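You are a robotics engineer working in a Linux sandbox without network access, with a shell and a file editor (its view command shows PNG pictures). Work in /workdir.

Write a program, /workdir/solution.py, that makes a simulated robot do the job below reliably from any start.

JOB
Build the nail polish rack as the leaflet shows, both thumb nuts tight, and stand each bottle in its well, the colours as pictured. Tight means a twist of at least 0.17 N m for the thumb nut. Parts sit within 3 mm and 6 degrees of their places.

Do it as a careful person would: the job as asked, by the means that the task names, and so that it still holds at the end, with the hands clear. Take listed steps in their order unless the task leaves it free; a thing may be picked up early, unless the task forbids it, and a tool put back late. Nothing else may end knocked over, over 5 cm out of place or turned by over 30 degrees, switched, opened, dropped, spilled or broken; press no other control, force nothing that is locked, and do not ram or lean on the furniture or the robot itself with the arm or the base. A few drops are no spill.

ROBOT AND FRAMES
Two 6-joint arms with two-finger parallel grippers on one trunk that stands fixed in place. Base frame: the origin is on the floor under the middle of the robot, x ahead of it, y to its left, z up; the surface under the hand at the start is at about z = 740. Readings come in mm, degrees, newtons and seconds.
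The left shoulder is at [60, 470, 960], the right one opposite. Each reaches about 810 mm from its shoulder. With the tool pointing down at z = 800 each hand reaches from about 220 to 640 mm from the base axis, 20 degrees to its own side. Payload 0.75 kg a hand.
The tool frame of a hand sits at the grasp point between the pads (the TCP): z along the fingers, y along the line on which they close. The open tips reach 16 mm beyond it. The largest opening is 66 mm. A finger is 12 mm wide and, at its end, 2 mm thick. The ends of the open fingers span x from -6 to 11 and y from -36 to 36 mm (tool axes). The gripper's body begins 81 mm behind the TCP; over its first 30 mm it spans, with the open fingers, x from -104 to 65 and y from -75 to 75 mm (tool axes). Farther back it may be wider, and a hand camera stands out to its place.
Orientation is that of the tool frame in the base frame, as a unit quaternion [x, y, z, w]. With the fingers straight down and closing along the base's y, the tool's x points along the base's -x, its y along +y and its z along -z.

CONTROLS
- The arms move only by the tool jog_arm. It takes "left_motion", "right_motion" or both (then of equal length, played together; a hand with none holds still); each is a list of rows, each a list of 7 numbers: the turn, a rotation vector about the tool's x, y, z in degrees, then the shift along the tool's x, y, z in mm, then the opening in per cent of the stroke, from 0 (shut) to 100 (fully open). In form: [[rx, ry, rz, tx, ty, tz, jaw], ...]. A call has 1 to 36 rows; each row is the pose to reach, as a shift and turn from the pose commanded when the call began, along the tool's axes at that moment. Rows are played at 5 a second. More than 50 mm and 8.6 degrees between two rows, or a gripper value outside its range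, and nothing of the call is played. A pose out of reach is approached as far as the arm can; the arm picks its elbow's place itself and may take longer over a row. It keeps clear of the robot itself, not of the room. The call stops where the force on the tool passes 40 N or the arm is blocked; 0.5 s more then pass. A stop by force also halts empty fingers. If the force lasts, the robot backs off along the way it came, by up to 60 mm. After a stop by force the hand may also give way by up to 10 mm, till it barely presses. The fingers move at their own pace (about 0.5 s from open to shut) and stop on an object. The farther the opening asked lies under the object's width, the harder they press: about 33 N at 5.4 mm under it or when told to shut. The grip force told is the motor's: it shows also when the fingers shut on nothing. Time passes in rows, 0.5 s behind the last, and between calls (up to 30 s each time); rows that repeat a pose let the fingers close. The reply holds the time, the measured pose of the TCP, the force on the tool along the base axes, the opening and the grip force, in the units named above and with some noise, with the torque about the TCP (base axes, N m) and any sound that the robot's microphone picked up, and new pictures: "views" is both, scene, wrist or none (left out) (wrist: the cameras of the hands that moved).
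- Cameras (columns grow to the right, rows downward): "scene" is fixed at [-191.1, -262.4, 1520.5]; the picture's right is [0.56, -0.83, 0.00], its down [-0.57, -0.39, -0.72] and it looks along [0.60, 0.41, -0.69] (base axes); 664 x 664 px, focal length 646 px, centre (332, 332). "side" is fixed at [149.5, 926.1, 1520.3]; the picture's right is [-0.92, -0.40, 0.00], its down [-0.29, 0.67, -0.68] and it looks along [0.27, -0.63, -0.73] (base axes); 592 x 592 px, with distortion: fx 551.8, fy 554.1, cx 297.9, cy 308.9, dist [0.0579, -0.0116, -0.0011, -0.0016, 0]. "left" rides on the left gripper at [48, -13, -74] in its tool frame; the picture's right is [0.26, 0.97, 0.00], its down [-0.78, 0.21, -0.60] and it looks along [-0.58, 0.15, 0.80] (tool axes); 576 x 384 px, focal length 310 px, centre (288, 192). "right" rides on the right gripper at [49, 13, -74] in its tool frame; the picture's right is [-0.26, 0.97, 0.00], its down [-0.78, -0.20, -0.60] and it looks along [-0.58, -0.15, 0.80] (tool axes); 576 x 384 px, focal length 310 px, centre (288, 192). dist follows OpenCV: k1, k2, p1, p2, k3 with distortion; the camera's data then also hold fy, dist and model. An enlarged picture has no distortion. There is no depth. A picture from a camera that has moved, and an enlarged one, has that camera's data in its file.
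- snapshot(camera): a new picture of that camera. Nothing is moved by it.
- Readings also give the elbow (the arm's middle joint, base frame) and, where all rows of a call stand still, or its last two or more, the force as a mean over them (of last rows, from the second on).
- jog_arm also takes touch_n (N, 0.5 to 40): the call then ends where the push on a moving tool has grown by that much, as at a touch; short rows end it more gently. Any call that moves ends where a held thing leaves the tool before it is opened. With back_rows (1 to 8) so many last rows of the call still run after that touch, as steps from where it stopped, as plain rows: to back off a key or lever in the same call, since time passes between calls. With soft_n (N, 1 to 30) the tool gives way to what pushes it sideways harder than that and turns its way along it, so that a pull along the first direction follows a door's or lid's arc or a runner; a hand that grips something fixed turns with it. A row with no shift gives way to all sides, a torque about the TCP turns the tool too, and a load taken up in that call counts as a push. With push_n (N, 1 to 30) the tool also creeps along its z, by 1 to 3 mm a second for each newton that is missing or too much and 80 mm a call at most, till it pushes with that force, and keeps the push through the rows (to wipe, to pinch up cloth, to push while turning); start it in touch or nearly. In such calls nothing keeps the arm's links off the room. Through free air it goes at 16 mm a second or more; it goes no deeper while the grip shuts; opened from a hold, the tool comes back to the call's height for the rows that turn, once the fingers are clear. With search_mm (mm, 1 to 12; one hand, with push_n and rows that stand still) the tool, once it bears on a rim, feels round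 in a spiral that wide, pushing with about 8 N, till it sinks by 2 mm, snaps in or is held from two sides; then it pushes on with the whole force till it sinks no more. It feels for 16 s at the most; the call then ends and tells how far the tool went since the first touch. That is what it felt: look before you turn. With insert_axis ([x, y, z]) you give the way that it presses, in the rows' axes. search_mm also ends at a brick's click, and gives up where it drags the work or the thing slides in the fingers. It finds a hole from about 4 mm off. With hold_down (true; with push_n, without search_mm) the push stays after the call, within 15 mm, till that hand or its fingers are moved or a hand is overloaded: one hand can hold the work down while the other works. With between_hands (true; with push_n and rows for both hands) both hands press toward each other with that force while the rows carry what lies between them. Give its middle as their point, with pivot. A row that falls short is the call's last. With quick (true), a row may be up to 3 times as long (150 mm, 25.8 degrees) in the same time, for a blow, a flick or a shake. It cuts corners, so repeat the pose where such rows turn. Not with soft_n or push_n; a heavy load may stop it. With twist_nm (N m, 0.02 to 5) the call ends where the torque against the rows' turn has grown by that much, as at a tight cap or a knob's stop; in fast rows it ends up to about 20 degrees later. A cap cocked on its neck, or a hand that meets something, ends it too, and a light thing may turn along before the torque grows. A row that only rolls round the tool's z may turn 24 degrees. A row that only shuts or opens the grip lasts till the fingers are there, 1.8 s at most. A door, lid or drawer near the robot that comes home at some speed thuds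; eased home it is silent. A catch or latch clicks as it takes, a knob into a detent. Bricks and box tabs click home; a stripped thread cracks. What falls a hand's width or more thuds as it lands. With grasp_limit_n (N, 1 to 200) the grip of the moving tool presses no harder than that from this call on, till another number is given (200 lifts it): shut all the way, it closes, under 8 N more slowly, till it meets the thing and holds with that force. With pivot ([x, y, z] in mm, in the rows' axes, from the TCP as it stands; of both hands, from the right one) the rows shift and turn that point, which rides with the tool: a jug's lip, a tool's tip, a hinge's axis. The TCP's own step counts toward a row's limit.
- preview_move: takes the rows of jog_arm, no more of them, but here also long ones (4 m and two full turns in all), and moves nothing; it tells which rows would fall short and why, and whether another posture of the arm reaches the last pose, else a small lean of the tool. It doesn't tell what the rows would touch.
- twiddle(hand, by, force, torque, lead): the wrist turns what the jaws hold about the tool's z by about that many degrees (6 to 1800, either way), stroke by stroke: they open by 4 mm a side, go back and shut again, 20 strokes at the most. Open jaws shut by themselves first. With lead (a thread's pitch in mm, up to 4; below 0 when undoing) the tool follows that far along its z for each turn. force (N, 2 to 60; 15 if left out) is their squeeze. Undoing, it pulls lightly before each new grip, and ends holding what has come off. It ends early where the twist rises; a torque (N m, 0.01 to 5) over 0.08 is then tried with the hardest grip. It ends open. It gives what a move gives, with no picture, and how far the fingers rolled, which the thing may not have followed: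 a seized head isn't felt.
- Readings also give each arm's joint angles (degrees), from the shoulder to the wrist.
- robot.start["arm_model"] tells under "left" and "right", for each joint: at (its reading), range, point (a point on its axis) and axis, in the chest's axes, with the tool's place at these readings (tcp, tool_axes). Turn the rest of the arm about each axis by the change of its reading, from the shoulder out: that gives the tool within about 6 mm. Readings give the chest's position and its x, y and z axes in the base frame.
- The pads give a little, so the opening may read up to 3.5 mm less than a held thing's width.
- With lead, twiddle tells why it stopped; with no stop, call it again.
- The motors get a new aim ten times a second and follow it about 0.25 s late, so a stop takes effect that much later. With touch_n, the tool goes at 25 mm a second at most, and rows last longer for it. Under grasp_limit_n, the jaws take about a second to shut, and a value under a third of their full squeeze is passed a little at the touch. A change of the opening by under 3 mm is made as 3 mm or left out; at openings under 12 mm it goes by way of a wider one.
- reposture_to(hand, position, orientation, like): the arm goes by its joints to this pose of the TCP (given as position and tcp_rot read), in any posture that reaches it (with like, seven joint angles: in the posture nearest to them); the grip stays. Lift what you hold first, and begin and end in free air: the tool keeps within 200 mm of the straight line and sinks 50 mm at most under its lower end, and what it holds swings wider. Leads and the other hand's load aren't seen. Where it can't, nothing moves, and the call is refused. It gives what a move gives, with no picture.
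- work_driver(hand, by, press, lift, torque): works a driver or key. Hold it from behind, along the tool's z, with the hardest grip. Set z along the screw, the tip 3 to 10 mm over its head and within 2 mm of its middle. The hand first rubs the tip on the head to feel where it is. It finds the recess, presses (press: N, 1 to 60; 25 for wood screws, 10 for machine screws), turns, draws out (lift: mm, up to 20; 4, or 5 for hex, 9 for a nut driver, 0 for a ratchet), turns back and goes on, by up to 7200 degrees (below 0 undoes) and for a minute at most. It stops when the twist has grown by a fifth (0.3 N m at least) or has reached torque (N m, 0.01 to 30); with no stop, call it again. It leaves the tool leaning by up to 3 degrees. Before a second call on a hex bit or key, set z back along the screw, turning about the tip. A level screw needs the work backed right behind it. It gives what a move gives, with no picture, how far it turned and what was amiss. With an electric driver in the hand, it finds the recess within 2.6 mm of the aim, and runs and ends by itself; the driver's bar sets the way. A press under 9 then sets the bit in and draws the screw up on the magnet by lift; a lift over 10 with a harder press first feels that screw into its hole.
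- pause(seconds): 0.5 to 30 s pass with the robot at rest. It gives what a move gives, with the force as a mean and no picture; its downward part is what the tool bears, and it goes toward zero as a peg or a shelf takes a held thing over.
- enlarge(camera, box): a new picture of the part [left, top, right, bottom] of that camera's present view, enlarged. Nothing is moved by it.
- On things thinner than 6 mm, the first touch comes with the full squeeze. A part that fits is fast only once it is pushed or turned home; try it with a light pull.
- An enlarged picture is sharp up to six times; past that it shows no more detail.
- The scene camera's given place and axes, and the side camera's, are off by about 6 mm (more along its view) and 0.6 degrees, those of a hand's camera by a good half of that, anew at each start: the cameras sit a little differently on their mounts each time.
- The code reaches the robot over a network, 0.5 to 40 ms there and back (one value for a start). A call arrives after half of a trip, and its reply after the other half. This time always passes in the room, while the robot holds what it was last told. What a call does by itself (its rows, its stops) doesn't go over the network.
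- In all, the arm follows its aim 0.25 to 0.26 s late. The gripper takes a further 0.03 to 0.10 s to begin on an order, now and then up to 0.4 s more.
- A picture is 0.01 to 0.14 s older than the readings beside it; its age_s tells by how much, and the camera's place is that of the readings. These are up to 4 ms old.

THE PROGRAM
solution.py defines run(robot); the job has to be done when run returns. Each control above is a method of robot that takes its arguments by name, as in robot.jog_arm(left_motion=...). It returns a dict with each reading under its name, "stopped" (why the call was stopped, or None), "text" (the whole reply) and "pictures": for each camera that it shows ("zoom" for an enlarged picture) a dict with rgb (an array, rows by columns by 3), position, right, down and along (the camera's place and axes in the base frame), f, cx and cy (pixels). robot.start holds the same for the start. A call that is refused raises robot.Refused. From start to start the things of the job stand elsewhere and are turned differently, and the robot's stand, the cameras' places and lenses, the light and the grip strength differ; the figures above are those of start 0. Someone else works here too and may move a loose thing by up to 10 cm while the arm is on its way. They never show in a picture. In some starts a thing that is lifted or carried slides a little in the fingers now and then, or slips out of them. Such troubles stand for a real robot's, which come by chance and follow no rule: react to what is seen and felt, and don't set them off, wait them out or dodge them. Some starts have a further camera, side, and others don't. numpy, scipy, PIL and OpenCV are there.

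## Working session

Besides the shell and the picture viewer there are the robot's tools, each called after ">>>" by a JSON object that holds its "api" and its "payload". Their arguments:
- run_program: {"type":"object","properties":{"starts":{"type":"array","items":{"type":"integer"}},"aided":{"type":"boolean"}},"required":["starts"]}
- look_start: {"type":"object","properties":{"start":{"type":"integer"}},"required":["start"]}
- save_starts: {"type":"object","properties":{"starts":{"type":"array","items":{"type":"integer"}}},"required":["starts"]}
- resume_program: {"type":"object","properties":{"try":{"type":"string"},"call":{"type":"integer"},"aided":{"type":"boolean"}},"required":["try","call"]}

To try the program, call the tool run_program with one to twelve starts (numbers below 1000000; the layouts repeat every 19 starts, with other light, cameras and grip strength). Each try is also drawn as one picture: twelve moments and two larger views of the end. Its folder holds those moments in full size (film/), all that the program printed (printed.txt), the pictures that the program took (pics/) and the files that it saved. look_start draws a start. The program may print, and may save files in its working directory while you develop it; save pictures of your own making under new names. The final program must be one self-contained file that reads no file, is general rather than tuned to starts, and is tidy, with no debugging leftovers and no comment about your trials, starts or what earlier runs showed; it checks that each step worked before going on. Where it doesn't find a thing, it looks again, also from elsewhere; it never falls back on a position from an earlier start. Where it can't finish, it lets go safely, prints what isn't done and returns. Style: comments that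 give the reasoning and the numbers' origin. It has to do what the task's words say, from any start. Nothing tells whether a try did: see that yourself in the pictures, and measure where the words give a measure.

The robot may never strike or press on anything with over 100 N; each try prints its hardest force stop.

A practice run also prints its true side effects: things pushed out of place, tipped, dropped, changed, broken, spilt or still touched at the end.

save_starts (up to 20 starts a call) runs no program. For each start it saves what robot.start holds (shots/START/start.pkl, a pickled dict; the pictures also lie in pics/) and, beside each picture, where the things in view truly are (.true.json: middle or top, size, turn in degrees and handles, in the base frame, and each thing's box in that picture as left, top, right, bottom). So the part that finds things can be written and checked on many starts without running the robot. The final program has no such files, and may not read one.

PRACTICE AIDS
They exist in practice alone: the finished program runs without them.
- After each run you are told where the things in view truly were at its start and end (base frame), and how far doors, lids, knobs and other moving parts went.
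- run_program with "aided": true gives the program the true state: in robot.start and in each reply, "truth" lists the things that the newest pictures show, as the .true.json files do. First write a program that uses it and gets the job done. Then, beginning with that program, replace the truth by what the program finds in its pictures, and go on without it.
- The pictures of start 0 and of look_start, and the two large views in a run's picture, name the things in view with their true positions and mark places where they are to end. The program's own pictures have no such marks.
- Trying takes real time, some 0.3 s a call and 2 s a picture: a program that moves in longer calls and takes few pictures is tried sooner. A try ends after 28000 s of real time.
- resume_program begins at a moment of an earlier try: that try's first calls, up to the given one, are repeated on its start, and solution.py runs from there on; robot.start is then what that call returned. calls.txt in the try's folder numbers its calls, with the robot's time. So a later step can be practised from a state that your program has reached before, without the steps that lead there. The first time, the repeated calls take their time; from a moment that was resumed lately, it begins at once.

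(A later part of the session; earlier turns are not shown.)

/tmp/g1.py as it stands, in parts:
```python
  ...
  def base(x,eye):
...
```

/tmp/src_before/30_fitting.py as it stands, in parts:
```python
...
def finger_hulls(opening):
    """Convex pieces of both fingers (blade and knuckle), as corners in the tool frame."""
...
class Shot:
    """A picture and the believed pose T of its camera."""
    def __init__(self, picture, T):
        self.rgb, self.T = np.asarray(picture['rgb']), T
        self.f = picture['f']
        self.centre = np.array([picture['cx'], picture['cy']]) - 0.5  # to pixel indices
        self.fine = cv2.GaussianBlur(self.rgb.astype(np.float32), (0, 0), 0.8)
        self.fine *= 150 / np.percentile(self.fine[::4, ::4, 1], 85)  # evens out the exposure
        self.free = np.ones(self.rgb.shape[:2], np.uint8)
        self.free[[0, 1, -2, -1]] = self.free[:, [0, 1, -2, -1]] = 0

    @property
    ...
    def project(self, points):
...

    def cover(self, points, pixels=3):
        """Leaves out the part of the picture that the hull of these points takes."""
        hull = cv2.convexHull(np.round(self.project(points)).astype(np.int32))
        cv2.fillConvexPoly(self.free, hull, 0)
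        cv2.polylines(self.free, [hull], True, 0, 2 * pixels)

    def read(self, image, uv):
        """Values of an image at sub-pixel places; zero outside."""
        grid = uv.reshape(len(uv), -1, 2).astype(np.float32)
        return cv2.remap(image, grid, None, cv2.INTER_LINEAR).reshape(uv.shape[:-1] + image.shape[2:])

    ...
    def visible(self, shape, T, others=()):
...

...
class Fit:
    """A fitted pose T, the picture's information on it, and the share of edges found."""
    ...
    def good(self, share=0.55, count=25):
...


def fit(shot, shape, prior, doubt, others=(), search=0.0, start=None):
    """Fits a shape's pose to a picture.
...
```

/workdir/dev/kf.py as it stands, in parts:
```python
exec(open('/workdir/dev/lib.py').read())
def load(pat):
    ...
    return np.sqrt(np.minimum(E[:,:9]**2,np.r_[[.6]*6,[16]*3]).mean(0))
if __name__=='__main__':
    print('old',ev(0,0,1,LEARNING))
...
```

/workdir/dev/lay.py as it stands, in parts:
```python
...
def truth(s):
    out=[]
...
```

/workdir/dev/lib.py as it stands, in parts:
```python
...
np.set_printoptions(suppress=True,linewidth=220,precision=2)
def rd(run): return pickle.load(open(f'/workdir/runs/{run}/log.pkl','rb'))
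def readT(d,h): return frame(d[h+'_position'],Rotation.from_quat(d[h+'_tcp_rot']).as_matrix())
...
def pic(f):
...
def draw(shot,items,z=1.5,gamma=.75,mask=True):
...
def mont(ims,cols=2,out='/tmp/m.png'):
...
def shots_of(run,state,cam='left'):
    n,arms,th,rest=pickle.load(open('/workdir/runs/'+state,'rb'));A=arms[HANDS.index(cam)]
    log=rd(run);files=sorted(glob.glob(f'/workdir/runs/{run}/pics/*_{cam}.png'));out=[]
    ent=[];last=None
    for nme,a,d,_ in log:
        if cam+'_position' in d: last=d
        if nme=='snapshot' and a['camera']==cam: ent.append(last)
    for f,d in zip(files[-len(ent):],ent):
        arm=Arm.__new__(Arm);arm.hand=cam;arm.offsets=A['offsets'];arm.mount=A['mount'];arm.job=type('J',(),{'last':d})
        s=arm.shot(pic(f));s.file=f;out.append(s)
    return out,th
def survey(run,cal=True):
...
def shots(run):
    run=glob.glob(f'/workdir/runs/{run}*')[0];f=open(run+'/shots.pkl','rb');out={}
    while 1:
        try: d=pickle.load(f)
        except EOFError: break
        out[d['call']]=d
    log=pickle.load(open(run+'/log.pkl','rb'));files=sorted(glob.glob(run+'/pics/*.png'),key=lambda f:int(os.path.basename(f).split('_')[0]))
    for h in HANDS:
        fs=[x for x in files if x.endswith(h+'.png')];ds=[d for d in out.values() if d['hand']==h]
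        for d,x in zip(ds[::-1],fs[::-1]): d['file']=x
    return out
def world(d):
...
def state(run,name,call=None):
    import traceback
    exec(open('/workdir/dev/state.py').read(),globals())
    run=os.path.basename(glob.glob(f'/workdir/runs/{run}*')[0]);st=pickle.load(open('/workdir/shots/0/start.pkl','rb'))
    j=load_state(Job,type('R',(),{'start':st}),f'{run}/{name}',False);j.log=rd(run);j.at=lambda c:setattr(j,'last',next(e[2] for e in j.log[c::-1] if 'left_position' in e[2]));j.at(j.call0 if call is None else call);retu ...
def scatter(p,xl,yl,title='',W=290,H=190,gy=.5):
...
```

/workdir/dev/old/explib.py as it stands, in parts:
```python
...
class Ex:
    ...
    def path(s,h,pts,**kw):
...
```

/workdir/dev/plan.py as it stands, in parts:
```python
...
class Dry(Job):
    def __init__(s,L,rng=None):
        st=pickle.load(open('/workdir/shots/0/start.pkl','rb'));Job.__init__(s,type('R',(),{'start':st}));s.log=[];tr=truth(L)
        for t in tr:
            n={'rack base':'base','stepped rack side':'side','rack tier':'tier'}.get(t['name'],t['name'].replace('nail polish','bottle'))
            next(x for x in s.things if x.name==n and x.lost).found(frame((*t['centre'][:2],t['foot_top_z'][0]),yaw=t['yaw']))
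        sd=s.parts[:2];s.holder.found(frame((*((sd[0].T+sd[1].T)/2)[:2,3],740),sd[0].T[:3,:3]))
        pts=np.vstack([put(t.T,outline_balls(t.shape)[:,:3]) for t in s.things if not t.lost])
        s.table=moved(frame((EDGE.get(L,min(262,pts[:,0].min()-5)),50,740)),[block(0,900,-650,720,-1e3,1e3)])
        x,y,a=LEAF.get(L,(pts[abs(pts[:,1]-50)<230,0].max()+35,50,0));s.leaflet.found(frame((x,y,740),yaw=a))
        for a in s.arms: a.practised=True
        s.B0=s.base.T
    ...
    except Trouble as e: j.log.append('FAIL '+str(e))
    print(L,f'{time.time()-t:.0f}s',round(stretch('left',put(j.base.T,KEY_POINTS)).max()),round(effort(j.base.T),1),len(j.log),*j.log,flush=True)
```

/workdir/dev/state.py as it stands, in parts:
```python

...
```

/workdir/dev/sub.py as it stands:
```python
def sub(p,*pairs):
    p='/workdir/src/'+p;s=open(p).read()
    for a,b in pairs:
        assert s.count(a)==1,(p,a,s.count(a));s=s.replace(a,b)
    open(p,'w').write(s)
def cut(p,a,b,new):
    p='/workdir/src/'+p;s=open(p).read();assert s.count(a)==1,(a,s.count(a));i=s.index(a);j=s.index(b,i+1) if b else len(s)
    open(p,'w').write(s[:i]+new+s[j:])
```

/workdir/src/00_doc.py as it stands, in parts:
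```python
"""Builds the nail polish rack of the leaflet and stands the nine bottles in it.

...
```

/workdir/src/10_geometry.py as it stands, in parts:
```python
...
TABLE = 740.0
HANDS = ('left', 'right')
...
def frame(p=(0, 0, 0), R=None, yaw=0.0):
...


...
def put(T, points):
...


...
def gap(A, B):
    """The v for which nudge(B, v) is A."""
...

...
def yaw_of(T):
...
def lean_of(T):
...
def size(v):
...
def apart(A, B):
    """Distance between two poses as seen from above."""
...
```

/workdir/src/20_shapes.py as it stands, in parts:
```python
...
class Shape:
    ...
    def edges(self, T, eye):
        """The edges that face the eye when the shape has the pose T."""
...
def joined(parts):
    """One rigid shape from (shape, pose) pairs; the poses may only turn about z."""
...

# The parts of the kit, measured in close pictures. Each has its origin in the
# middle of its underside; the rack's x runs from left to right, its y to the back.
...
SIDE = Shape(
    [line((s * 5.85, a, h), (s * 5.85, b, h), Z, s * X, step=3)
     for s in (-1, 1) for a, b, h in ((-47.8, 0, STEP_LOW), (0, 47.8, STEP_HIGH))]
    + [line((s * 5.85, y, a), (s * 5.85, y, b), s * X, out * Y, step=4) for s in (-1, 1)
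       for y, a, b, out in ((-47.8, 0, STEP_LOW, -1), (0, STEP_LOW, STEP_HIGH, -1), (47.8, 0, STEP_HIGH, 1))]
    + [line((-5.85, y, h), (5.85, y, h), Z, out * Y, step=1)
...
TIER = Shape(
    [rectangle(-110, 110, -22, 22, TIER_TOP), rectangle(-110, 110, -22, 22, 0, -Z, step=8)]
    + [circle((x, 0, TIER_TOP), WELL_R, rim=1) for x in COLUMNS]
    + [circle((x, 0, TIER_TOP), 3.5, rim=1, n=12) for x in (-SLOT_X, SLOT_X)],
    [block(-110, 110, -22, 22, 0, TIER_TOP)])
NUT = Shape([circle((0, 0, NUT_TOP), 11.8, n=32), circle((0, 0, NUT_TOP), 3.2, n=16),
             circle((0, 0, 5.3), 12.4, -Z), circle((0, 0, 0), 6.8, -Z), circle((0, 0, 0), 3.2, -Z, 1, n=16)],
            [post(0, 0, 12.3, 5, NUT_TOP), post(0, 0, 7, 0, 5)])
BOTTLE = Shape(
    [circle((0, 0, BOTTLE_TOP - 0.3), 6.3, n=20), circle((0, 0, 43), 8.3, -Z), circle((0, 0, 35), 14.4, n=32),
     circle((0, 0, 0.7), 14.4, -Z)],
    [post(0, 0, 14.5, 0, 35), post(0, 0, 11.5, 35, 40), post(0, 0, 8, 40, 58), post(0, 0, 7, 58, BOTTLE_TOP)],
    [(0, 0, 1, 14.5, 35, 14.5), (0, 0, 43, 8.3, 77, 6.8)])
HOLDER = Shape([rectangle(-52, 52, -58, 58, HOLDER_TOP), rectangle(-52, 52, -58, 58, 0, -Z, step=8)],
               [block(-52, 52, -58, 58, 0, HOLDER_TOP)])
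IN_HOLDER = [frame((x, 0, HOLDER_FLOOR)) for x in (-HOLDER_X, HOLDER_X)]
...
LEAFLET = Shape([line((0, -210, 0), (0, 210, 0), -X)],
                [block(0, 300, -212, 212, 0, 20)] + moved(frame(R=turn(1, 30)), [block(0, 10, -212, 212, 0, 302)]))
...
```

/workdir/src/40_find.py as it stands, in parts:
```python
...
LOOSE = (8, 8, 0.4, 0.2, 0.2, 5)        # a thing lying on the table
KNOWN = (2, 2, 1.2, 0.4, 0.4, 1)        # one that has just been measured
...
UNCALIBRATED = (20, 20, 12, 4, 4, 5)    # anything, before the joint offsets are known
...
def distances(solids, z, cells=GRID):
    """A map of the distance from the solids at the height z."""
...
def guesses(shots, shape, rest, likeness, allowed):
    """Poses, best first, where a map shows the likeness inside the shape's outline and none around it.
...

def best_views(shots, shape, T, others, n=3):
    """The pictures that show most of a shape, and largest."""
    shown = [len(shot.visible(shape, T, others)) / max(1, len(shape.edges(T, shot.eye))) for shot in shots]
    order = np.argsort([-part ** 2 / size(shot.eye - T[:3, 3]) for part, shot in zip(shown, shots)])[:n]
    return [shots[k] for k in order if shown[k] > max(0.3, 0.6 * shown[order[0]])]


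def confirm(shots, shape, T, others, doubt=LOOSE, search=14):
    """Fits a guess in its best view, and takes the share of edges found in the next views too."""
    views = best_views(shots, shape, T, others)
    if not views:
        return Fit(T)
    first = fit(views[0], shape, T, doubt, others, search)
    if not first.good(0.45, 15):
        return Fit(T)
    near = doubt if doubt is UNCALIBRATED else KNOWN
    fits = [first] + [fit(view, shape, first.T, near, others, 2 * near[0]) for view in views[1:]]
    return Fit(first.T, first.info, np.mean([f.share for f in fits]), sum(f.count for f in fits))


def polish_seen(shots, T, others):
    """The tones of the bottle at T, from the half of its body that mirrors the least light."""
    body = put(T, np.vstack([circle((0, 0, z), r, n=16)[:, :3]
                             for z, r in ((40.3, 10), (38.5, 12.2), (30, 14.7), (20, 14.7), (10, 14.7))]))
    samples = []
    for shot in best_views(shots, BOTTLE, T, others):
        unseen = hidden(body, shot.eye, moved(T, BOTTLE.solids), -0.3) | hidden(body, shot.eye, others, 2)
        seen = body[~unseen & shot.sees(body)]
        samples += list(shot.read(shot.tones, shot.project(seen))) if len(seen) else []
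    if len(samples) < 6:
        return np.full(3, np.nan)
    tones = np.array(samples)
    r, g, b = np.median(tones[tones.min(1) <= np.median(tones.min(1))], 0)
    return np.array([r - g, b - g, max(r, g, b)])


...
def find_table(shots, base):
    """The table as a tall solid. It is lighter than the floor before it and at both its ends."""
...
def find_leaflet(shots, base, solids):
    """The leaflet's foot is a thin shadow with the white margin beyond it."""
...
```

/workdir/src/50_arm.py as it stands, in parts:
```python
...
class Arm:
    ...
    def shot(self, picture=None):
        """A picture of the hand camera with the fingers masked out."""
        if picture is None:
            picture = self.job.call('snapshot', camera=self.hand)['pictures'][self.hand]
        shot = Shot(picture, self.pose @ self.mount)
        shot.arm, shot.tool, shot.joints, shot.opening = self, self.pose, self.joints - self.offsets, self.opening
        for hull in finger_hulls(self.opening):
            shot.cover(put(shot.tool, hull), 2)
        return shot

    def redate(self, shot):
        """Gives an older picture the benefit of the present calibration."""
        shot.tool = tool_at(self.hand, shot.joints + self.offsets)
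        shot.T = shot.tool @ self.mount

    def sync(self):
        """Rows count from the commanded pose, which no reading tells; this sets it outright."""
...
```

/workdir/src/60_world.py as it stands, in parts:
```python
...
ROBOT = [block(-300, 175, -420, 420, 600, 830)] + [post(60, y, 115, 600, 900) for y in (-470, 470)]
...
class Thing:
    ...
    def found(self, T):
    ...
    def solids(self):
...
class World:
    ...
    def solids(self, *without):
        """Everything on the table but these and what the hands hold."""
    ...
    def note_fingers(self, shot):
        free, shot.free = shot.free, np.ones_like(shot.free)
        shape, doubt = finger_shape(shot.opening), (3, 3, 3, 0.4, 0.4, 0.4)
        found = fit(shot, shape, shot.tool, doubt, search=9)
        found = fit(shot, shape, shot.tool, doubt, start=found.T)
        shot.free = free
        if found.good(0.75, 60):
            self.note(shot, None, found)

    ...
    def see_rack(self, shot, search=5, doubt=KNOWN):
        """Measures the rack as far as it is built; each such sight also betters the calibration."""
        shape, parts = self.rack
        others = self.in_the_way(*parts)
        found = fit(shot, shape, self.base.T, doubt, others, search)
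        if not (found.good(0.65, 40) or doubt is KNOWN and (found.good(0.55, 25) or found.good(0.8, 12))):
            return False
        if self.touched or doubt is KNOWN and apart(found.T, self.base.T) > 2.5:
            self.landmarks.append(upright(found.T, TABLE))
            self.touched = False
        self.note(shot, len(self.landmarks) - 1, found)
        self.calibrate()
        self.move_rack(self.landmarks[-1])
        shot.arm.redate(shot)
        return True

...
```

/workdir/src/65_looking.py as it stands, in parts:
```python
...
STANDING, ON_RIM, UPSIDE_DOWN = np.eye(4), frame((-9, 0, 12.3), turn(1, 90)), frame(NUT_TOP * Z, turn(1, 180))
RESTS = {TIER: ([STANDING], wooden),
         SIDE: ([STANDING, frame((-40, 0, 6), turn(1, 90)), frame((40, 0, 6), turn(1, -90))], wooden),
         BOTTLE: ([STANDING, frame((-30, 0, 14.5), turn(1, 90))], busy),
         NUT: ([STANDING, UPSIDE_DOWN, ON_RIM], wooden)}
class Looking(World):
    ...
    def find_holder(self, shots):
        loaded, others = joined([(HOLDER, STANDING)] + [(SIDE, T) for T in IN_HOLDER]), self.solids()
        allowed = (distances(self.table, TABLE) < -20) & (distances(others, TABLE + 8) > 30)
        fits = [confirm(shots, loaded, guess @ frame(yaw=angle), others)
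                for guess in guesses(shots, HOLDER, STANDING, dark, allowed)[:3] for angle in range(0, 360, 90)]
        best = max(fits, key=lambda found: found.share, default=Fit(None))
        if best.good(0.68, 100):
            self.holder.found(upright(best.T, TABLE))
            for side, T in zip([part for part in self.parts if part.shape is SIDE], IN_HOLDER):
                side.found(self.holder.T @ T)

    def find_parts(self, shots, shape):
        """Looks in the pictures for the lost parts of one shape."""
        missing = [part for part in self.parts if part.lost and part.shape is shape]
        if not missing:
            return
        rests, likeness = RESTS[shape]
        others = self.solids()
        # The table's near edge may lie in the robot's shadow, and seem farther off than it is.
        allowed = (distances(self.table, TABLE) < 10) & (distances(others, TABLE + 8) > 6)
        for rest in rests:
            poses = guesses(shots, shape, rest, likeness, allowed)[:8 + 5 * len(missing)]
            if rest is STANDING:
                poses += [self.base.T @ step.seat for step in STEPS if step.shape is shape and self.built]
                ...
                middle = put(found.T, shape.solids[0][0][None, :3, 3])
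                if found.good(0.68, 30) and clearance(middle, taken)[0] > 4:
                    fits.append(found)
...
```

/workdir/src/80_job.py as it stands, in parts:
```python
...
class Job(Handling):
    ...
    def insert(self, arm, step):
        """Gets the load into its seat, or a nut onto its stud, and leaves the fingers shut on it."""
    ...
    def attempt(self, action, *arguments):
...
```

```bash
cd /workdir; cat > dev/replay.py <<'E'
# replays the pictures of a recorded run: moves are ignored, each snapshot gives the next recorded one
exec(open('/workdir/dev/lib.py').read());sys.path.insert(0,'/workdir/dev');from lay import truth
import time
class Out(Exception): pass
class Replay:
    Refused=KeyError
    def __init__(s,run):
        s.dir=glob.glob(f'/workdir/runs/{run}*')[0];log=pickle.load(open(s.dir+'/log.pkl','rb'));s.n=int(s.dir.split('start')[-1])
        s.start=dict(log[0][2]);s.start['pictures']=s.start['pics'];s.snaps=[];last=None
        for k,(n,a,d,_) in enumerate(log):
            if 'left_position' in d: last=d
            if n=='snapshot' and a['camera'] in HANDS: s.snaps.append((k,a['camera'],last))
        s.files={h:sorted(glob.glob(s.dir+f'/pics/*_{h}.png'),key=lambda f:int(os.path.basename(f).split('_')[0]))[1:] for h in HANDS}
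        s.used={h:0 for h in HANDS};s.k=0
class RJob(Job):
    def go(s,arm,goal):
        r=s.robot
        if r.k>=len(r.snaps): raise Out
        s.last=r.snaps[r.k][2]
    def call(s,name,**a):
        r=s.robot;k,h,last=r.snaps[r.k];assert name=='snapshot' and a['camera']==h,(name,a,h,k)
        f=r.files[h][r.used[h]];r.used[h]+=1;r.k+=1;s.last=last
        return {'pictures':{h:pic(f)}}
    def find_holder(s,shots): s.shots=shots;Job.find_holder(s,shots)
def report(j,n):
    tr=truth(n%19);o=[]
    for p in j.parts:
        nm={'side':'stepped rack side','tier':'rack tier'}.get(p.name,p.name.replace('bottle','nail polish'))
        e=None if p.lost else min(size(p.T[:2,3]-x['centre'][:2]) for x in tr if x['name']==nm)
        if e is None or e>11: o.append(p.name+' '+('LOST' if p.lost else f'{e:.0f}'))
    return o
def cached(run):
    "the job after the calibration of the survey, with its shots"
    f=f'/tmp/sv_{run}.pkl'
    j=RJob(Replay(run))
    if not os.path.exists(f):
        j.find_parts=lambda *a:None;j.survey();del j.find_parts
        pickle.dump(([(s.rgb,s.f,s.centre,s.T,s.free,s.tool,s.arm.hand) for s in j.shots],j.base.T,[(a.offsets,a.mount) for a in j.arms]),open(f,'wb'))
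        j=RJob(Replay(run))
    S,B,A=pickle.load(open(f,'rb'));j.base.found(B);j.shots=[]
    for a,(o,m) in zip(j.arms,A): a.offsets,a.mount=o,m
    for rgb,ff,c,T,free,tool,h in S:
        s=Shot(dict(rgb=rgb,f=ff,cx=c[0]+.5,cy=c[1]+.5),T);s.free=free;s.tool=tool;s.arm=j.arms[HANDS.index(h)];j.shots.append(s)
    return j
def finds(j):
    shots=j.shots
    j.table=find_table(shots,j.base.T);j.find_holder(shots);j.find_parts(shots,TIER);j.leaflet.found(find_leaflet(shots,j.base.T,j.solids()))
    for sh in (BOTTLE,NUT): j.find_parts(shots,sh)
if __name__=='__main__' and sys.argv[0].endswith('replay.py'):
    for run in sys.argv[1:]:
        t=time.time();j=cached(run);finds(j);T=j.table[0][0]
        print(run,j.robot.n%19,f'{time.time()-t:.0f}s',put(T,(-450,0,0))[:2],j.leaflet.T[:2,3],report(j,j.robot.n),flush=True)
E
(python3 dev/replay.py 032_start58 032_start70 031_start67 &  python3 dev/replay.py 032_start69 032_start62 031_start58; wait) 2>&1 | tail -20
```

```text
032_start69 12 30s [212.5  52.5] [623.54  64.49] ['thumb nut 709']
032_start58 1 31s [216.9  45. ] [646.31  29.54] ['white bottle LOST']
032_start62 5 26s [210. 100.] [589.49  48.94] []
032_start70 13 28s [217.5  97.5] [620.15  86.25] ['side LOST', 'side LOST']
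031_start58 1 29s [214.4  45. ] [646.31  29.54] ['white bottle LOST']
031_start67 10 28s [220.  50.] [661.2  -35.65] ['pink bottle LOST']
```

```bash
cd /workdir; ls runs | grep -v '^0[01]' | tr '\n' ' '; (python3 dev/replay.py 027_start38 027_start41 027_start42 031_start62 031_start64 &  python3 dev/replay.py 031_start65 031_start69 031_start71 031_start75; wait) 2>&1 | tail -20
cat > /tmp/a.py <<'E'
exec(open('/workdir/dev/replay.py').read())
ims=[]
for run,name in (('032_start58','white nail polish'),('031_start67','pink nail polish')):
    j=cached(run);finds(j);x=[x for x in truth(j.robot.n%19) if x['name']==name][0];T=frame((*x['centre'][:2],740))
    others=j.solids()
    allowed = (distances(j.table, TABLE) < 10) & (distances(others, TABLE + 8) > 6)
    g=guesses(j.shots,BOTTLE,STANDING,busy,allowed);print(run,T[:2,3],[(k,G[:2,3]) for k,G in enumerate(g) if apart(G,T)<30],len(g))
    f=confirm(j.shots,BOTTLE,T,others);print(f.share,f.count,f.T[:3,3],polish_seen(j.shots,f.T,others))
    for v in best_views(j.shots,BOTTLE,f.T,others):
        ff=fit(v,BOTTLE,f.T,LOOSE,others,14);print('  ',ff.share,ff.count,ff.T[:3,3]);im=draw(v,[(BOTTLE,ff.T,others)],z=3);u,w=((v.project(put(ff.T,(0,0,35)))+.5)*3).astype(int);u=np.clip(u,200,im.shape[1]-200);w=np.clip(w,200,im.shape[0]-200);ims.append(im[w-200:w+200,u-200:u+200])
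mont(ims,3)
E
python3 /tmp/a.py
```

```text
020_start0 021_start0 022_start0 023_start0 024_start0 025_start41 025_start42 025_start45 025_start46 025_start50 025_start52 026_start38 026_start41 026_start42 027_start38 027_start41 027_start42 028_start41 029_start41 030_start41 031_start58 031_start62 031_start64 031_start65 031_start67 031_start69 031_start71 031_start75 032_start58 032_start62 032_start69 032_start70 031_start65 8 26s [247.5 152.5] [754.97 127.69] []
027_start38 0 30s [215. 100.] [650.11 116.49] ['black bottle LOST']
031_start69 12 25s [212.5  50. ] [623.54  64.49] []
027_start41 3 29s [252.5  97.5] [734.88 128.22] []
031_start71 14 29s [246.73 -44.99] [741.09  59.67] []
027_start42 4 28s [223.81 142.49] [707.32 124.41] ['tier 12', 'thumb nut 12']
031_start75 18 34s [250.   -2.5] [724.38  -4.3 ] []
031_start62 5 30s [207.5 100. ] [589.49  48.94] []
031_start64 7 23s [248.61   2.51] [720.86 -36.99] []
032_start58 [236. 153.] [(16, array([235., 150.]))] 106
0.0 0 [236. 153. 740.] [-0.02 -0.02 -0.71]
   0.39285714285714285 44 [239.38 149.75 739.95]
   0.7876106194690266 89 [238.47 150.4  739.96]
   0.8552631578947368 65 [237.25 150.14 740.05]
031_start67 [ 669. -297.] [(4, array([ 662.5, -300. ]))] 110
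0.6604437229437229 191 [ 670.02 -295.85  739.98] [ 0.36  0.15 -0.16]
   0.7767857142857143 87 [ 670.08 -295.85  739.96]
   0.2857142857142857 32 [ 664.22 -286.25  739.96]
   0.8571428571428571 66 [ 670.58 -295.69  739.98]
```

View /tmp/m.png

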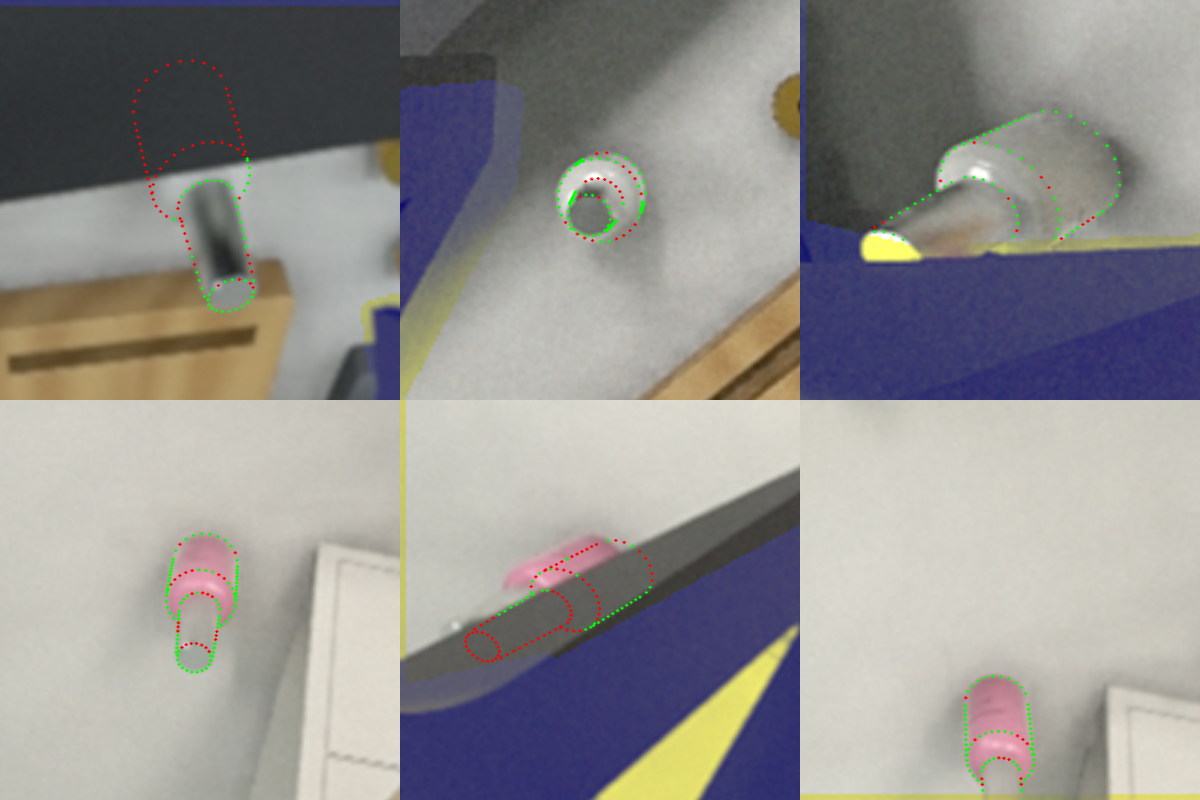

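```bash
cd /workdir; cat > /tmp/a.py <<'E'
exec(open('/workdir/dev/replay.py').read())
ims=[]
j=cached('032_start58');finds(j);T=frame((238,150,740));v=best_views(j.shots,BOTTLE,T,j.solids())[0];ims.append(draw(v,[],z=1));print(j.shots.index(v),v.arm.hand,v.eye)
j=cached('032_start69');finds(j)
for p in j.parts:
    if p.shape is NUT:
        print(p.T[:3,3],lean_of(p.T));
        if p.T[1,3]<-100 or p.T[1,3]>600:
            f=confirm(j.shots,NUT,p.T,[]);print(f.share,f.count)
            for v in best_views(j.shots,NUT,p.T,[])[:1]: ims.append(draw(v,[(NUT,p.T)],z=1))
print([(x['centre']) for x in truth(12) if 'nut' in x['name']])
for x in truth(12):
    if 'nut' in x['name']:
        T=frame((*x['centre'][:2],740));print([(round(f.share,2),f.count) for f in [fit(v,NUT,T,LOOSE,j.solids(*[p for p in j.parts if p.shape is NUT]),14) for v in best_views(j.shots,NUT,T,j.solids(*[p for p in j.parts if p.shape is NUT]))]])
j=cached('027_start38');finds(j);x=[x for x in truth(0) if x['name']=='black nail polish'][0];T=frame((*x['centre'][:2],740));o=j.solids()
print('black',T[:2,3],[(round(f.share,2),f.count) for f in [fit(v,BOTTLE,T,LOOSE,o,14) for v in best_views(j.shots,BOTTLE,T,o)]],polish_seen(j.shots,confirm(j.shots,BOTTLE,T,o).T,o))
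allowed = (distances(j.table, TABLE) < 10) & (distances(o, TABLE + 8) > 6);g=guesses(j.shots,BOTTLE,STANDING,busy,allowed);print([(k,G[:2,3]) for k,G in enumerate(g) if apart(G,T)<30],len(g))
j=cached('032_start70');finds(j);tr=[x for x in truth(13) if 'side' in x['name']];T=frame((*np.mean([x['centre'][:2] for x in tr],0),740),yaw=tr[0]['yaw'])
loaded=joined([(HOLDER, STANDING)] + [(SIDE, T) for T in IN_HOLDER]);o=j.base.solids
allowed = (distances(j.table, TABLE) < -20) & (distances(o, TABLE + 8) > 30)
print('holder',T[:2,3],yaw_of(T),[(G[:2,3],yaw_of(G)) for G in guesses(j.shots, HOLDER, STANDING, dark, allowed)[:4]])
for v in best_views(j.shots,loaded,T,o):
    f=fit(v,loaded,T,LOOSE,o,14);print(f.share,f.count);ims.append(draw(v,[(loaded,f.T,o)],z=1))
mont(ims,2)
E
python3 /tmp/a.py
```

```text
18 right [ 35.6  101.34 987.54]
[519.68 100.56 740.01] 0.0
[ 686.39 -593.82  739.94] 0.0
0.8194444444444444 59
[[521.0, 96.0, 746.0], [568.0, 246.0, 746.0]]
[(np.float64(0.94), 62), (np.float64(0.93), 63), (np.float64(0.87), 52)]
[(np.float64(0.67), 47), (np.float64(0.84), 59), (np.float64(0.86), 50)]
black [587.  47.] [(np.float64(0.7), 74), (np.float64(0.69), 77), (np.float64(0.63), 72)] [-0.01  0.01 -1.03]
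[(6, array([587.5,  47.5]))] 123
holder [475.5 329. ] -91.0 [(array([462.5, 327.5]), 6.000000000000001), (array([462.5, 295. ]), 0.0), (array([500., 295.]), 0.0), (array([487.5, 357.5]), 90.0)]
0.9404517453798767 458
0.9243119266055045 403
0.8181818181818182 396
```

View /tmp/m.png

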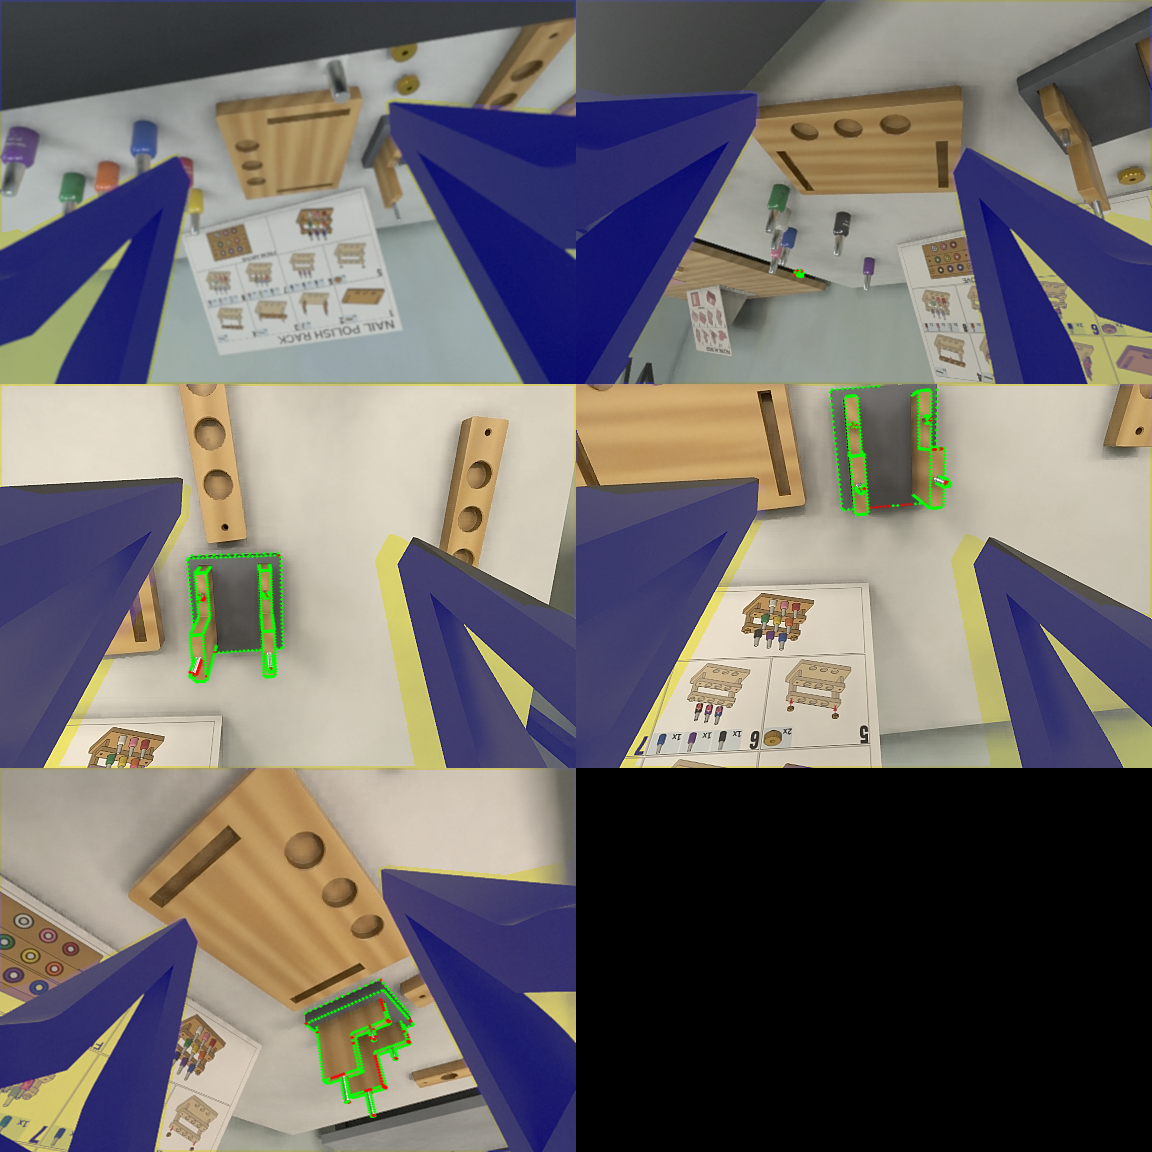

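```bash
cd /workdir; python3 - <<'E'
exec(open('dev/sub.py').read())
sub('50_arm.py',("""        for hull in finger_hulls(self.opening):
            shot.cover(put(shot.tool, hull), 2)
        return shot
""","""        self.redate(shot)
        return shot
"""),("""        shot.T = shot.tool @ self.mount
""","""        shot.T = shot.tool @ self.mount
        shot.cover([put(shot.tool, hull) for hull in finger_hulls(shot.opening)])
"""),("shot.arm, shot.tool, shot.joints, shot.opening = self, self.pose, self.joints - self.offsets, self.opening","shot.arm, shot.joints, shot.opening = self, self.joints - self.offsets, self.opening"),
('''"""Gives an older picture the benefit of the present calibration."""''','''"""Gives a picture the benefit of the present calibration."""'''))
sub('30_fitting.py',("""        self.free = np.ones(self.rgb.shape[:2], np.uint8)
        self.free[[0, 1, -2, -1]] = self.free[:, [0, 1, -2, -1]] = 0
""","""        self.cover([])
"""))
cut('30_fitting.py','    def cover(','    def read(','''    def cover(self, hulls):
        """Leaves out the picture's border, and what these convex things take of it with 2 pixels to spare."""
        self.free = np.pad(np.ones(np.subtract(self.rgb.shape[:2], 4), np.uint8), 2)
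        for points in hulls:
            hull = cv2.convexHull(np.round(self.project(points)).astype(np.int32))
            cv2.fillConvexPoly(self.free, hull, 0)
            cv2.polylines(self.free, [hull], True, 0, 4)

''')
sub('60_world.py',("        free, shot.free = shot.free, np.ones_like(shot.free)\n","        shot.cover([])\n"),("        shot.free = free\n","        shot.arm.redate(shot)\n"))
E
sed -i 's/        for h in finger_hulls(d\[.opening.\]): s.cover(put(tool,h),2)/        s.cover([put(tool,h) for h in finger_hulls(d["opening"])])/' dev/lib.py; rm /tmp/sv_*
cat > /tmp/stat.py <<'E'
exec(open('/workdir/dev/replay.py').read())
for run in sys.argv[1:]:
    j=cached(run);shots=j.shots;tr=truth(j.robot.n%19);rows=[]
    j.table=find_table(shots,j.base.T);j.find_holder(shots);j.find_parts(shots,TIER);j.leaflet.found(find_leaflet(shots,j.base.T,j.solids()))
    print(run,report(j,j.robot.n)[:0],j.holder.lost,flush=True)
    for shape,key,n in ((BOTTLE,'polish',50),(NUT,'nut',25)):
        others=j.solids()+ROBOT[:1];allowed = (distances(j.table, TABLE) < 10) & (distances(others, TABLE + 8) > 6)
        for k,T in enumerate(guesses(shots,shape,STANDING,RESTS[shape][1],allowed)[:n]):
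            views=best_views(shots,shape,T,others,4)
            firsts=[fit(v,shape,T,LOOSE,others,14) for v in views[:2]]
            if not firsts: continue
            b=int(np.argmax([f.share for f in firsts]));first=firsts[b]
            fits=[first if i==b else fit(v,shape,first.T,KNOWN,others,4) for i,v in enumerate(views)] if first.share>.45 else [first]
            e=min((size(first.T[:2,3]-x['centre'][:2]),x['name']+str(x['centre'])) for x in tr if key in x['name'])
            rows.append((key,k,e,[f.share for f in firsts],[(f.share,f.count,size(v.eye-T[:3,3]),size(gap(f.T,first.T)[:3])) for f,v in zip(fits,views)],first.T[:2,3]))
        j.find_parts(shots,shape)
    pickle.dump(rows,open(f'/tmp/st_{run}.pkl','wb'))
E
(python3 /tmp/stat.py 027_start38 027_start41 027_start42 031_start62 031_start64 032_start58 032_start70 &  python3 /tmp/stat.py 031_start65 031_start69 031_start71 031_start75 031_start67 032_start69; wait) 2>&1 | tail -20
```

```text
027_start38 [] False
031_start65 [] False
031_start69 [] False
027_start41 [] False
031_start71 [] False
027_start42 [] False
031_start75 [] False
031_start62 [] False
031_start67 [] False
031_start64 [] False
032_start69 [] False
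032_start58 [] False
032_start70 [] True
```

```bash
cd /workdir; cat > /tmp/b.py <<'E'
import glob,pickle,numpy as np
np.set_printoptions(precision=2,suppress=True,linewidth=200)
def score(v):
    s=sorted([x[0] for x in v if x[2]<650],reverse=True)+[0,0];return (s[0]+s[1])/2
for key in ('polish','nut'):
    tp=[];fp=[]
    for f in sorted(glob.glob('/tmp/st_*.pkl')):
        best={}
        for r in pickle.load(open(f,'rb')):
            if r[0]!=key: continue
            if r[2][0]<13:
                if r[2][1] not in best or score(r[4])>best[r[2][1]][0]: best[r[2][1]]=(score(r[4]),f[8:-4],r)
            else: fp.append((score(r[4]),f[8:-4],r))
        tp+=best.values()
    print(key,len(tp),len(fp),'max rank',sorted(t[2][1] for t in tp)[-8:])
    for s,f,r in sorted(tp,key=lambda t:t[0])[:7]: print(' T',round(s,2),f,r[1],r[2][1][:14],[(round(float(a),2),b,round(c)) for a,b,c,d in r[4]])
    for s,f,r in sorted(fp,key=lambda t:-t[0])[:9]: print(' F',round(s,2),f,r[1],round(r[2][0]),r[5],[(round(float(a),2),b,round(c),round(d)) for a,b,c,d in r[4]])
E
python3 /tmp/b.py
```

```text
polish 117 528 max rank [25, 26, 26, 27, 28, 28, 30, 30]
 T 0.38 031_start69 18 purple nail po [(0.77, 86, 430), (0.94, 102, 803)]
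 T 0.4 027_start42 2 purple nail po [(0.8, 89, 387)]
 T 0.4 032_start69 16 purple nail po [(0.8, 90, 429), (0.88, 96, 800)]
 T 0.44 032_start70 6 orange nail po [(0.88, 95, 380)]
 T 0.72 031_start64 8 red nail polis [(0.75, 85, 356), (0.69, 77, 377), (0.68, 75, 427), (0.7, 80, 459)]
 T 0.72 032_start58 14 black nail pol [(0.73, 82, 392), (0.71, 80, 412), (0.79, 57, 700)]
 T 0.72 031_start64 14 black nail pol [(0.68, 77, 408), (0.71, 79, 447), (0.64, 72, 472), (0.74, 83, 459)]
 F 0.55 031_start69 30 20 [ 232.01 -226.87] [(0.58, 62, 383, 5), (0.53, 58, 526, 0)]
 F 0.54 031_start71 31 204 [ 837.   -183.27] [(0.12, 13, 529, 2), (0.95, 18, 617, 0)]
 F 0.53 027_start42 23 281 [622.07 258.54] [(0.63, 45, 582, 0), (0.43, 26, 494, 5), (0.39, 24, 566, 3), (0.32, 24, 636, 4)]
 F 0.5 027_start38 31 437 [552.82 518.86] [(0.46, 45, 390, 0), (0.25, 24, 439, 2), (0.39, 35, 865, 3), (0.55, 18, 454, 2)]
 F 0.5 027_start38 18 314 [410.35 478.33] [(0.51, 38, 402, 0), (0.5, 37, 499, 7)]
 F 0.5 031_start75 46 306 [482.95 356.18] [(0.5, 53, 389, 0), (0.43, 45, 373, 3), (0.5, 50, 587, 4), (0.24, 19, 461, 2)]
 F 0.49 031_start65 5 174 [475.04 303.69] [(0.65, 48, 380, 0), (0.19, 21, 373, 1), (0.32, 36, 404, 6), (0.25, 28, 413, 3)]
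 F 0.47 032_start58 44 37 [227.89 117.24] [(0.29, 33, 370, 6), (0.51, 56, 380, 0), (0.28, 27, 303, 1), (0.44, 38, 331, 4)]
 F 0.46 031_start62 16 246 [280.97 275.64] [(0.5, 55, 392, 0), (0.42, 47, 398, 5), (0.2, 20, 367, 2), (0.2, 20, 362, 3)]
nut 26 50 max rank [1, 1, 1, 1, 1, 1, 1, 1]
 T 0.49 027_start42 1 thumb nut[244. [(0.98, 47, 373)]
 T 0.86 027_start42 0 thumb nut[449. [(0.89, 48, 371), (0.62, 45, 824), (0.84, 41, 452)]
 T 0.88 032_start58 0 thumb nut[315. [(0.83, 49, 283), (0.72, 49, 403), (0.84, 59, 463), (0.92, 54, 347)]
 T 0.88 032_start69 0 thumb nut[568. [(0.69, 48, 487), (0.83, 58, 515), (0.86, 50, 400), (0.9, 61, 551)]
 T 0.89 032_start58 1 thumb nut[263. [(0.62, 40, 360), (0.88, 52, 335), (0.81, 56, 468), (0.89, 50, 373)]
 T 0.89 031_start67 1 thumb nut[286. [(0.84, 49, 378), (0.93, 55, 373), (0.83, 49, 405), (0.83, 49, 457)]
 T 0.89 031_start64 0 thumb nut[480. [(0.88, 58, 338), (0.9, 53, 314), (0.8, 51, 360), (0.84, 57, 447)]
 F 0.85 031_start71 6 232 [658.83 -20.11] [(0.92, 12, 411, 0), (0.78, 7, 370, 0)]
 F 0.78 031_start71 8 240 [661.37 -53.05] [(0.77, 10, 444, 0), (0.8, 8, 347, 1)]
 F 0.76 027_start41 6 244 [600.56  99.01] [(0.92, 11, 416, 1), (0.6, 6, 341, 0)]
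 F 0.74 031_start71 7 246 [662.17 -88.94] [(0.82, 9, 480, 0), (0.67, 6, 328, 2)]
 F 0.73 031_start75 5 266 [581.09  88.74] [(0.67, 6, 305, 1), (0.8, 8, 398, 0)]
 F 0.72 027_start41 2 307 [604.75  -7.6 ] [(0.64, 7, 343, 1), (0.8, 8, 401, 0)]
 F 0.71 031_start71 9 208 [655.09  36.52] [(0.8, 8, 378, 0), (0.62, 5, 398, 1)]
 F 0.64 031_start65 5 144 [524.16 162.67] [(0.38, 5, 429, 1), (0.89, 8, 314, 0), (0.0, 0, 462, 0), (0.0, 0, 519, 0)]
 F 0.59 032_start70 7 238 [531.89  17.57] [(0.48, 10, 330, 0), (0.7, 7, 387, 2), (0.0, 0, 373, 0), (0.0, 0, 446, 0)]
```

```bash
cd /workdir; python3 - <<'E'
exec(open('dev/sub.py').read())
cut('40_find.py','def best_views(','def polish_seen(','''def best_views(shots, shape, T, others, n=3):
    """The pictures that show most of a shape, and largest. Beyond 650 mm a small part fits any blotch."""
    shots = [shot for shot in shots if size(shot.eye - T[:3, 3]) < 650]
    shown = [len(shot.visible(shape, T, others)) / max(1, len(shape.edges(T, shot.eye))) for shot in shots]
    order = np.argsort([-part ** 2 / size(shot.eye - T[:3, 3]) for part, shot in zip(shown, shots)])[:n]
    return [shots[k] for k in order if shown[k] > max(0.3, 0.6 * shown[order[0]])]


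def confirm(shots, shape, T, others, doubt=LOOSE, search=14):
    """Fits a guess in its best views. Something unknown may hide it in some, so the best two fits count."""
    views = best_views(shots, shape, T, others, 4)
    tries = [(fit(view, shape, T, doubt, others, search), view) for view in views[:2]]
    first, view = max(tries, key=lambda attempt: attempt[0].share * attempt[0].count, default=(Fit(T), None))
    if not first.good(0.45, 20):
        return Fit(T)
    near = doubt if doubt is UNCALIBRATED else KNOWN
    fits = [first] + [fit(other, shape, first.T, near, others, 2 * near[0]) for other in views if other is not view]
    fits = sorted((found for found in fits if found.good(0, 12)), key=lambda found: -found.share)[:2]
    share = np.mean([found.share for found in fits]) - 0.05 * (len(fits) == 1)
    return Fit(first.T, first.info, share, sum(found.count for found in fits))


''')
sub('65_looking.py',("confirm(shots, loaded, guess @ frame(yaw=angle), others)","confirm(shots, loaded, guess @ frame(yaw=angle), others, search=22)"),
("[:8 + 5 * len(missing)]","[:36 + 3 * len(missing)]"),("        others = self.solids()\n        # The table's","        others = self.solids() + ROBOT\n        # The table's"),("if found.good(0.68, 30) and clearance","if found.good(0.65, 30) and clearance"))
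E
(python3 dev/replay.py 027_start38 027_start41 027_start42 031_start62 031_start64 032_start58 032_start70 &  python3 dev/replay.py 031_start65 031_start69 031_start71 031_start75 031_start67 032_start69 032_start62; wait) 2>&1 | tail -20
```

```text
027_start38 0 22s [215. 100.] [650.11 116.49] []
031_start65 8 24s [247.5 152.5] [754.97 127.69] []
027_start41 3 23s [252.5  97.5] [734.88 128.22] []
031_start69 12 24s [212.5  50. ] [623.34  57.99] []
027_start42 4 20s [223.81 142.49] [707.32 124.41] ['tier 12', 'thumb nut 12']
031_start71 14 31s [246.73 -44.99] [741.09  59.67] []
031_start62 5 21s [207.5 100. ] [589.52  51.44] []
031_start75 18 30s [250.   -2.5] [724.38  -4.3 ] []
031_start64 7 23s [248.61   2.51] [720.86 -36.99] []
031_start67 10 20s [220.  50.] [661.2  -35.65] []
032_start58 1 23s [216.9  45. ] [646.31  29.54] []
032_start69 12 22s [212.5  52.5] [623.64  61.99] []
032_start70 13 24s [217.5  97.5] [620.34  88.74] []
032_start62 5 28s [207.5 100. ] [589.49  48.94] []
```

```bash
cd /workdir; grep -v 'SOUND\|^$\|chest\|joints allow' runs/032_start69/log.txt | tail -12 | cut -c1-170; tail -32 runs/032_start69/calls.txt | cut -c1-150; cat > /tmp/a.py <<'E'
exec(open('/workdir/dev/lib.py').read())
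S=shots('032_start69');ims=[]
for c in sorted(S)[-4:]:
    d=S[c];j,arm,sh=world(d);print(c,d['by'],d['tool'][:3,3],[(t['name'],t['centre'],t['yaw']) for t in d['truth'] or [] if 'tier' in t['name'] or 'nut' in t['name']])
    ims.append(draw(sh,[(t.shape,t.T) for t in j.things if t.T is not None and t.shape is not LEAFLET],z=1))
print([(t.name,t.T[:2,3],round(yaw_of(t.T))) for t in j.things])
mont(ims,2)
E
python3 /tmp/a.py
```

```text
[109c 172s] TROUBLE no hold
[109c 172s] pick right pink bottle 0 [ 486.5 -399.5]
heard: thud
[123c 191s] DROPPED pink bottle [ 486.5 -399.5] ([486.0, -402.0, 779.0], -56.0, 0)
[123c 191s] find_lost ['pink bottle']
[126c 194s] found [ 486.2 -399.1  740. ] 0
[129c 194s] RIGHTED pink bottle [ 486.2 -399.1] ([486.0, -402.0, 779.0], -56.0, 0)
[129c 194s] pick left tier 0 [346.  508.5]
[132c 199s] GAVE UP the tier is not where it was
[132c 199s] pick left side 0 [409.1 223. ]
[138c 206s] GAVE UP something holds the left arm up
[138c 206s] END
107 168.3 s snapshot
108 172.2 s jog_arm
109 172.2 s snapshot
110 175.4 s jog_arm
111 179.3 s jog_arm
112 179.3 s snapshot
113 180.7 s jog_arm
114 182.2 s jog_arm
115 183.4 s jog_arm
116 184.7 s jog_arm
117 185.8 s jog_arm
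118 187.1 s jog_arm
119 189.6 s pause
120 190.9 s jog_arm
121 190.9 s snapshot
122 191.0 s snapshot
123 191.0 s snapshot
124 191.7 s jog_arm
125 194.4 s jog_arm
126 194.5 s snapshot
127 196.0 s snapshot
128 196.0 s snapshot
129 196.0 s snapshot
130 198.6 s jog_arm
131 199.4 s jog_arm
132 199.4 s snapshot
133 200.7 s jog_arm
134 200.7 s snapshot
135 201.6 s jog_arm
136 202.3 s jog_arm
137 204.8 s jog_arm
138 205.8 s jog_arm
112 ['drop', 'pick', 'pick'] [ 474.94 -402.91  856.55] [('rack tier', [301.0, 361.0, 749.0], 6.0), ('rack tier', [352.0, 505.0, 749.0], 139.0), ('thumb nut', [496.0, 128.0, 746.0], 153.0), ('thumb nut', [613.0, 206.0, 754.0], -38.0)]
126 ['find_lost', 'find_lost', 'look'] [ 477.42 -369.26  999.95] [('rack tier', [301.0, 361.0, 749.0], 6.0), ('rack tier', [352.0, 505.0, 749.0], 139.0), ('thumb nut', [496.0, 128.0, 746.0], 153.0), ('thumb nut', [613.0, 206.0, 754.0], -38.0)]
132 ['drop', 'pick', 'pick'] [ 515.62  238.15 1027.74] [('rack tier', [301.0, 361.0, 749.0], 6.0), ('rack tier', [352.0, 505.0, 749.0], 139.0), ('thumb nut', [496.0, 128.0, 746.0], 153.0), ('thumb nut', [613.0, 206.0, 754.0], -38.0)]
134 ['drop', 'pick', 'pick'] [ 515.35  237.2  1030.28] [('rack tier', [301.0, 361.0, 749.0], 6.0), ('rack tier', [352.0, 505.0, 749.0], 139.0), ('thumb nut', [496.0, 128.0, 746.0], 153.0), ('thumb nut', [613.0, 206.0, 754.0], -38.0)]
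[('base', array([342.14,  22.85]), -120), ('holder', array([407.65, 255.94]), -88), ('leaflet', array([623.54,  64.49]), 2), ('side', array([406.23, 288.91]), -88), ('side', array([409.08, 222.97]), -88), ('tier', array([296.25, 363.12]), 7), ('tier', array([2000.,    0.]), 0), ('thumb nut', array([498.92, 129.41]), 180), ('thumb nut', array([ 686.39, -593.82]), 0), ('blue bottle', array([ 456.15, -307.61]), 0), ('purple bottle', array([ 685.37, -287.22]), 0), ('black bottle', array([ 467.51, -149.11]), 0), ('orange bottle', array([ 237.33, -205.15]), 0), ('yellow bottle', array([ 283.05, -433.97]), 0), ('green bottle', array([ 343.59, -163.39]), 0), ('red bottle', array([ 241.39, -308.24]), 0), ('pink bottle', array([ 486.25, -399.1 ]), 0), ('white bottle', array([ 392.14, -234.68]), 0)]
```

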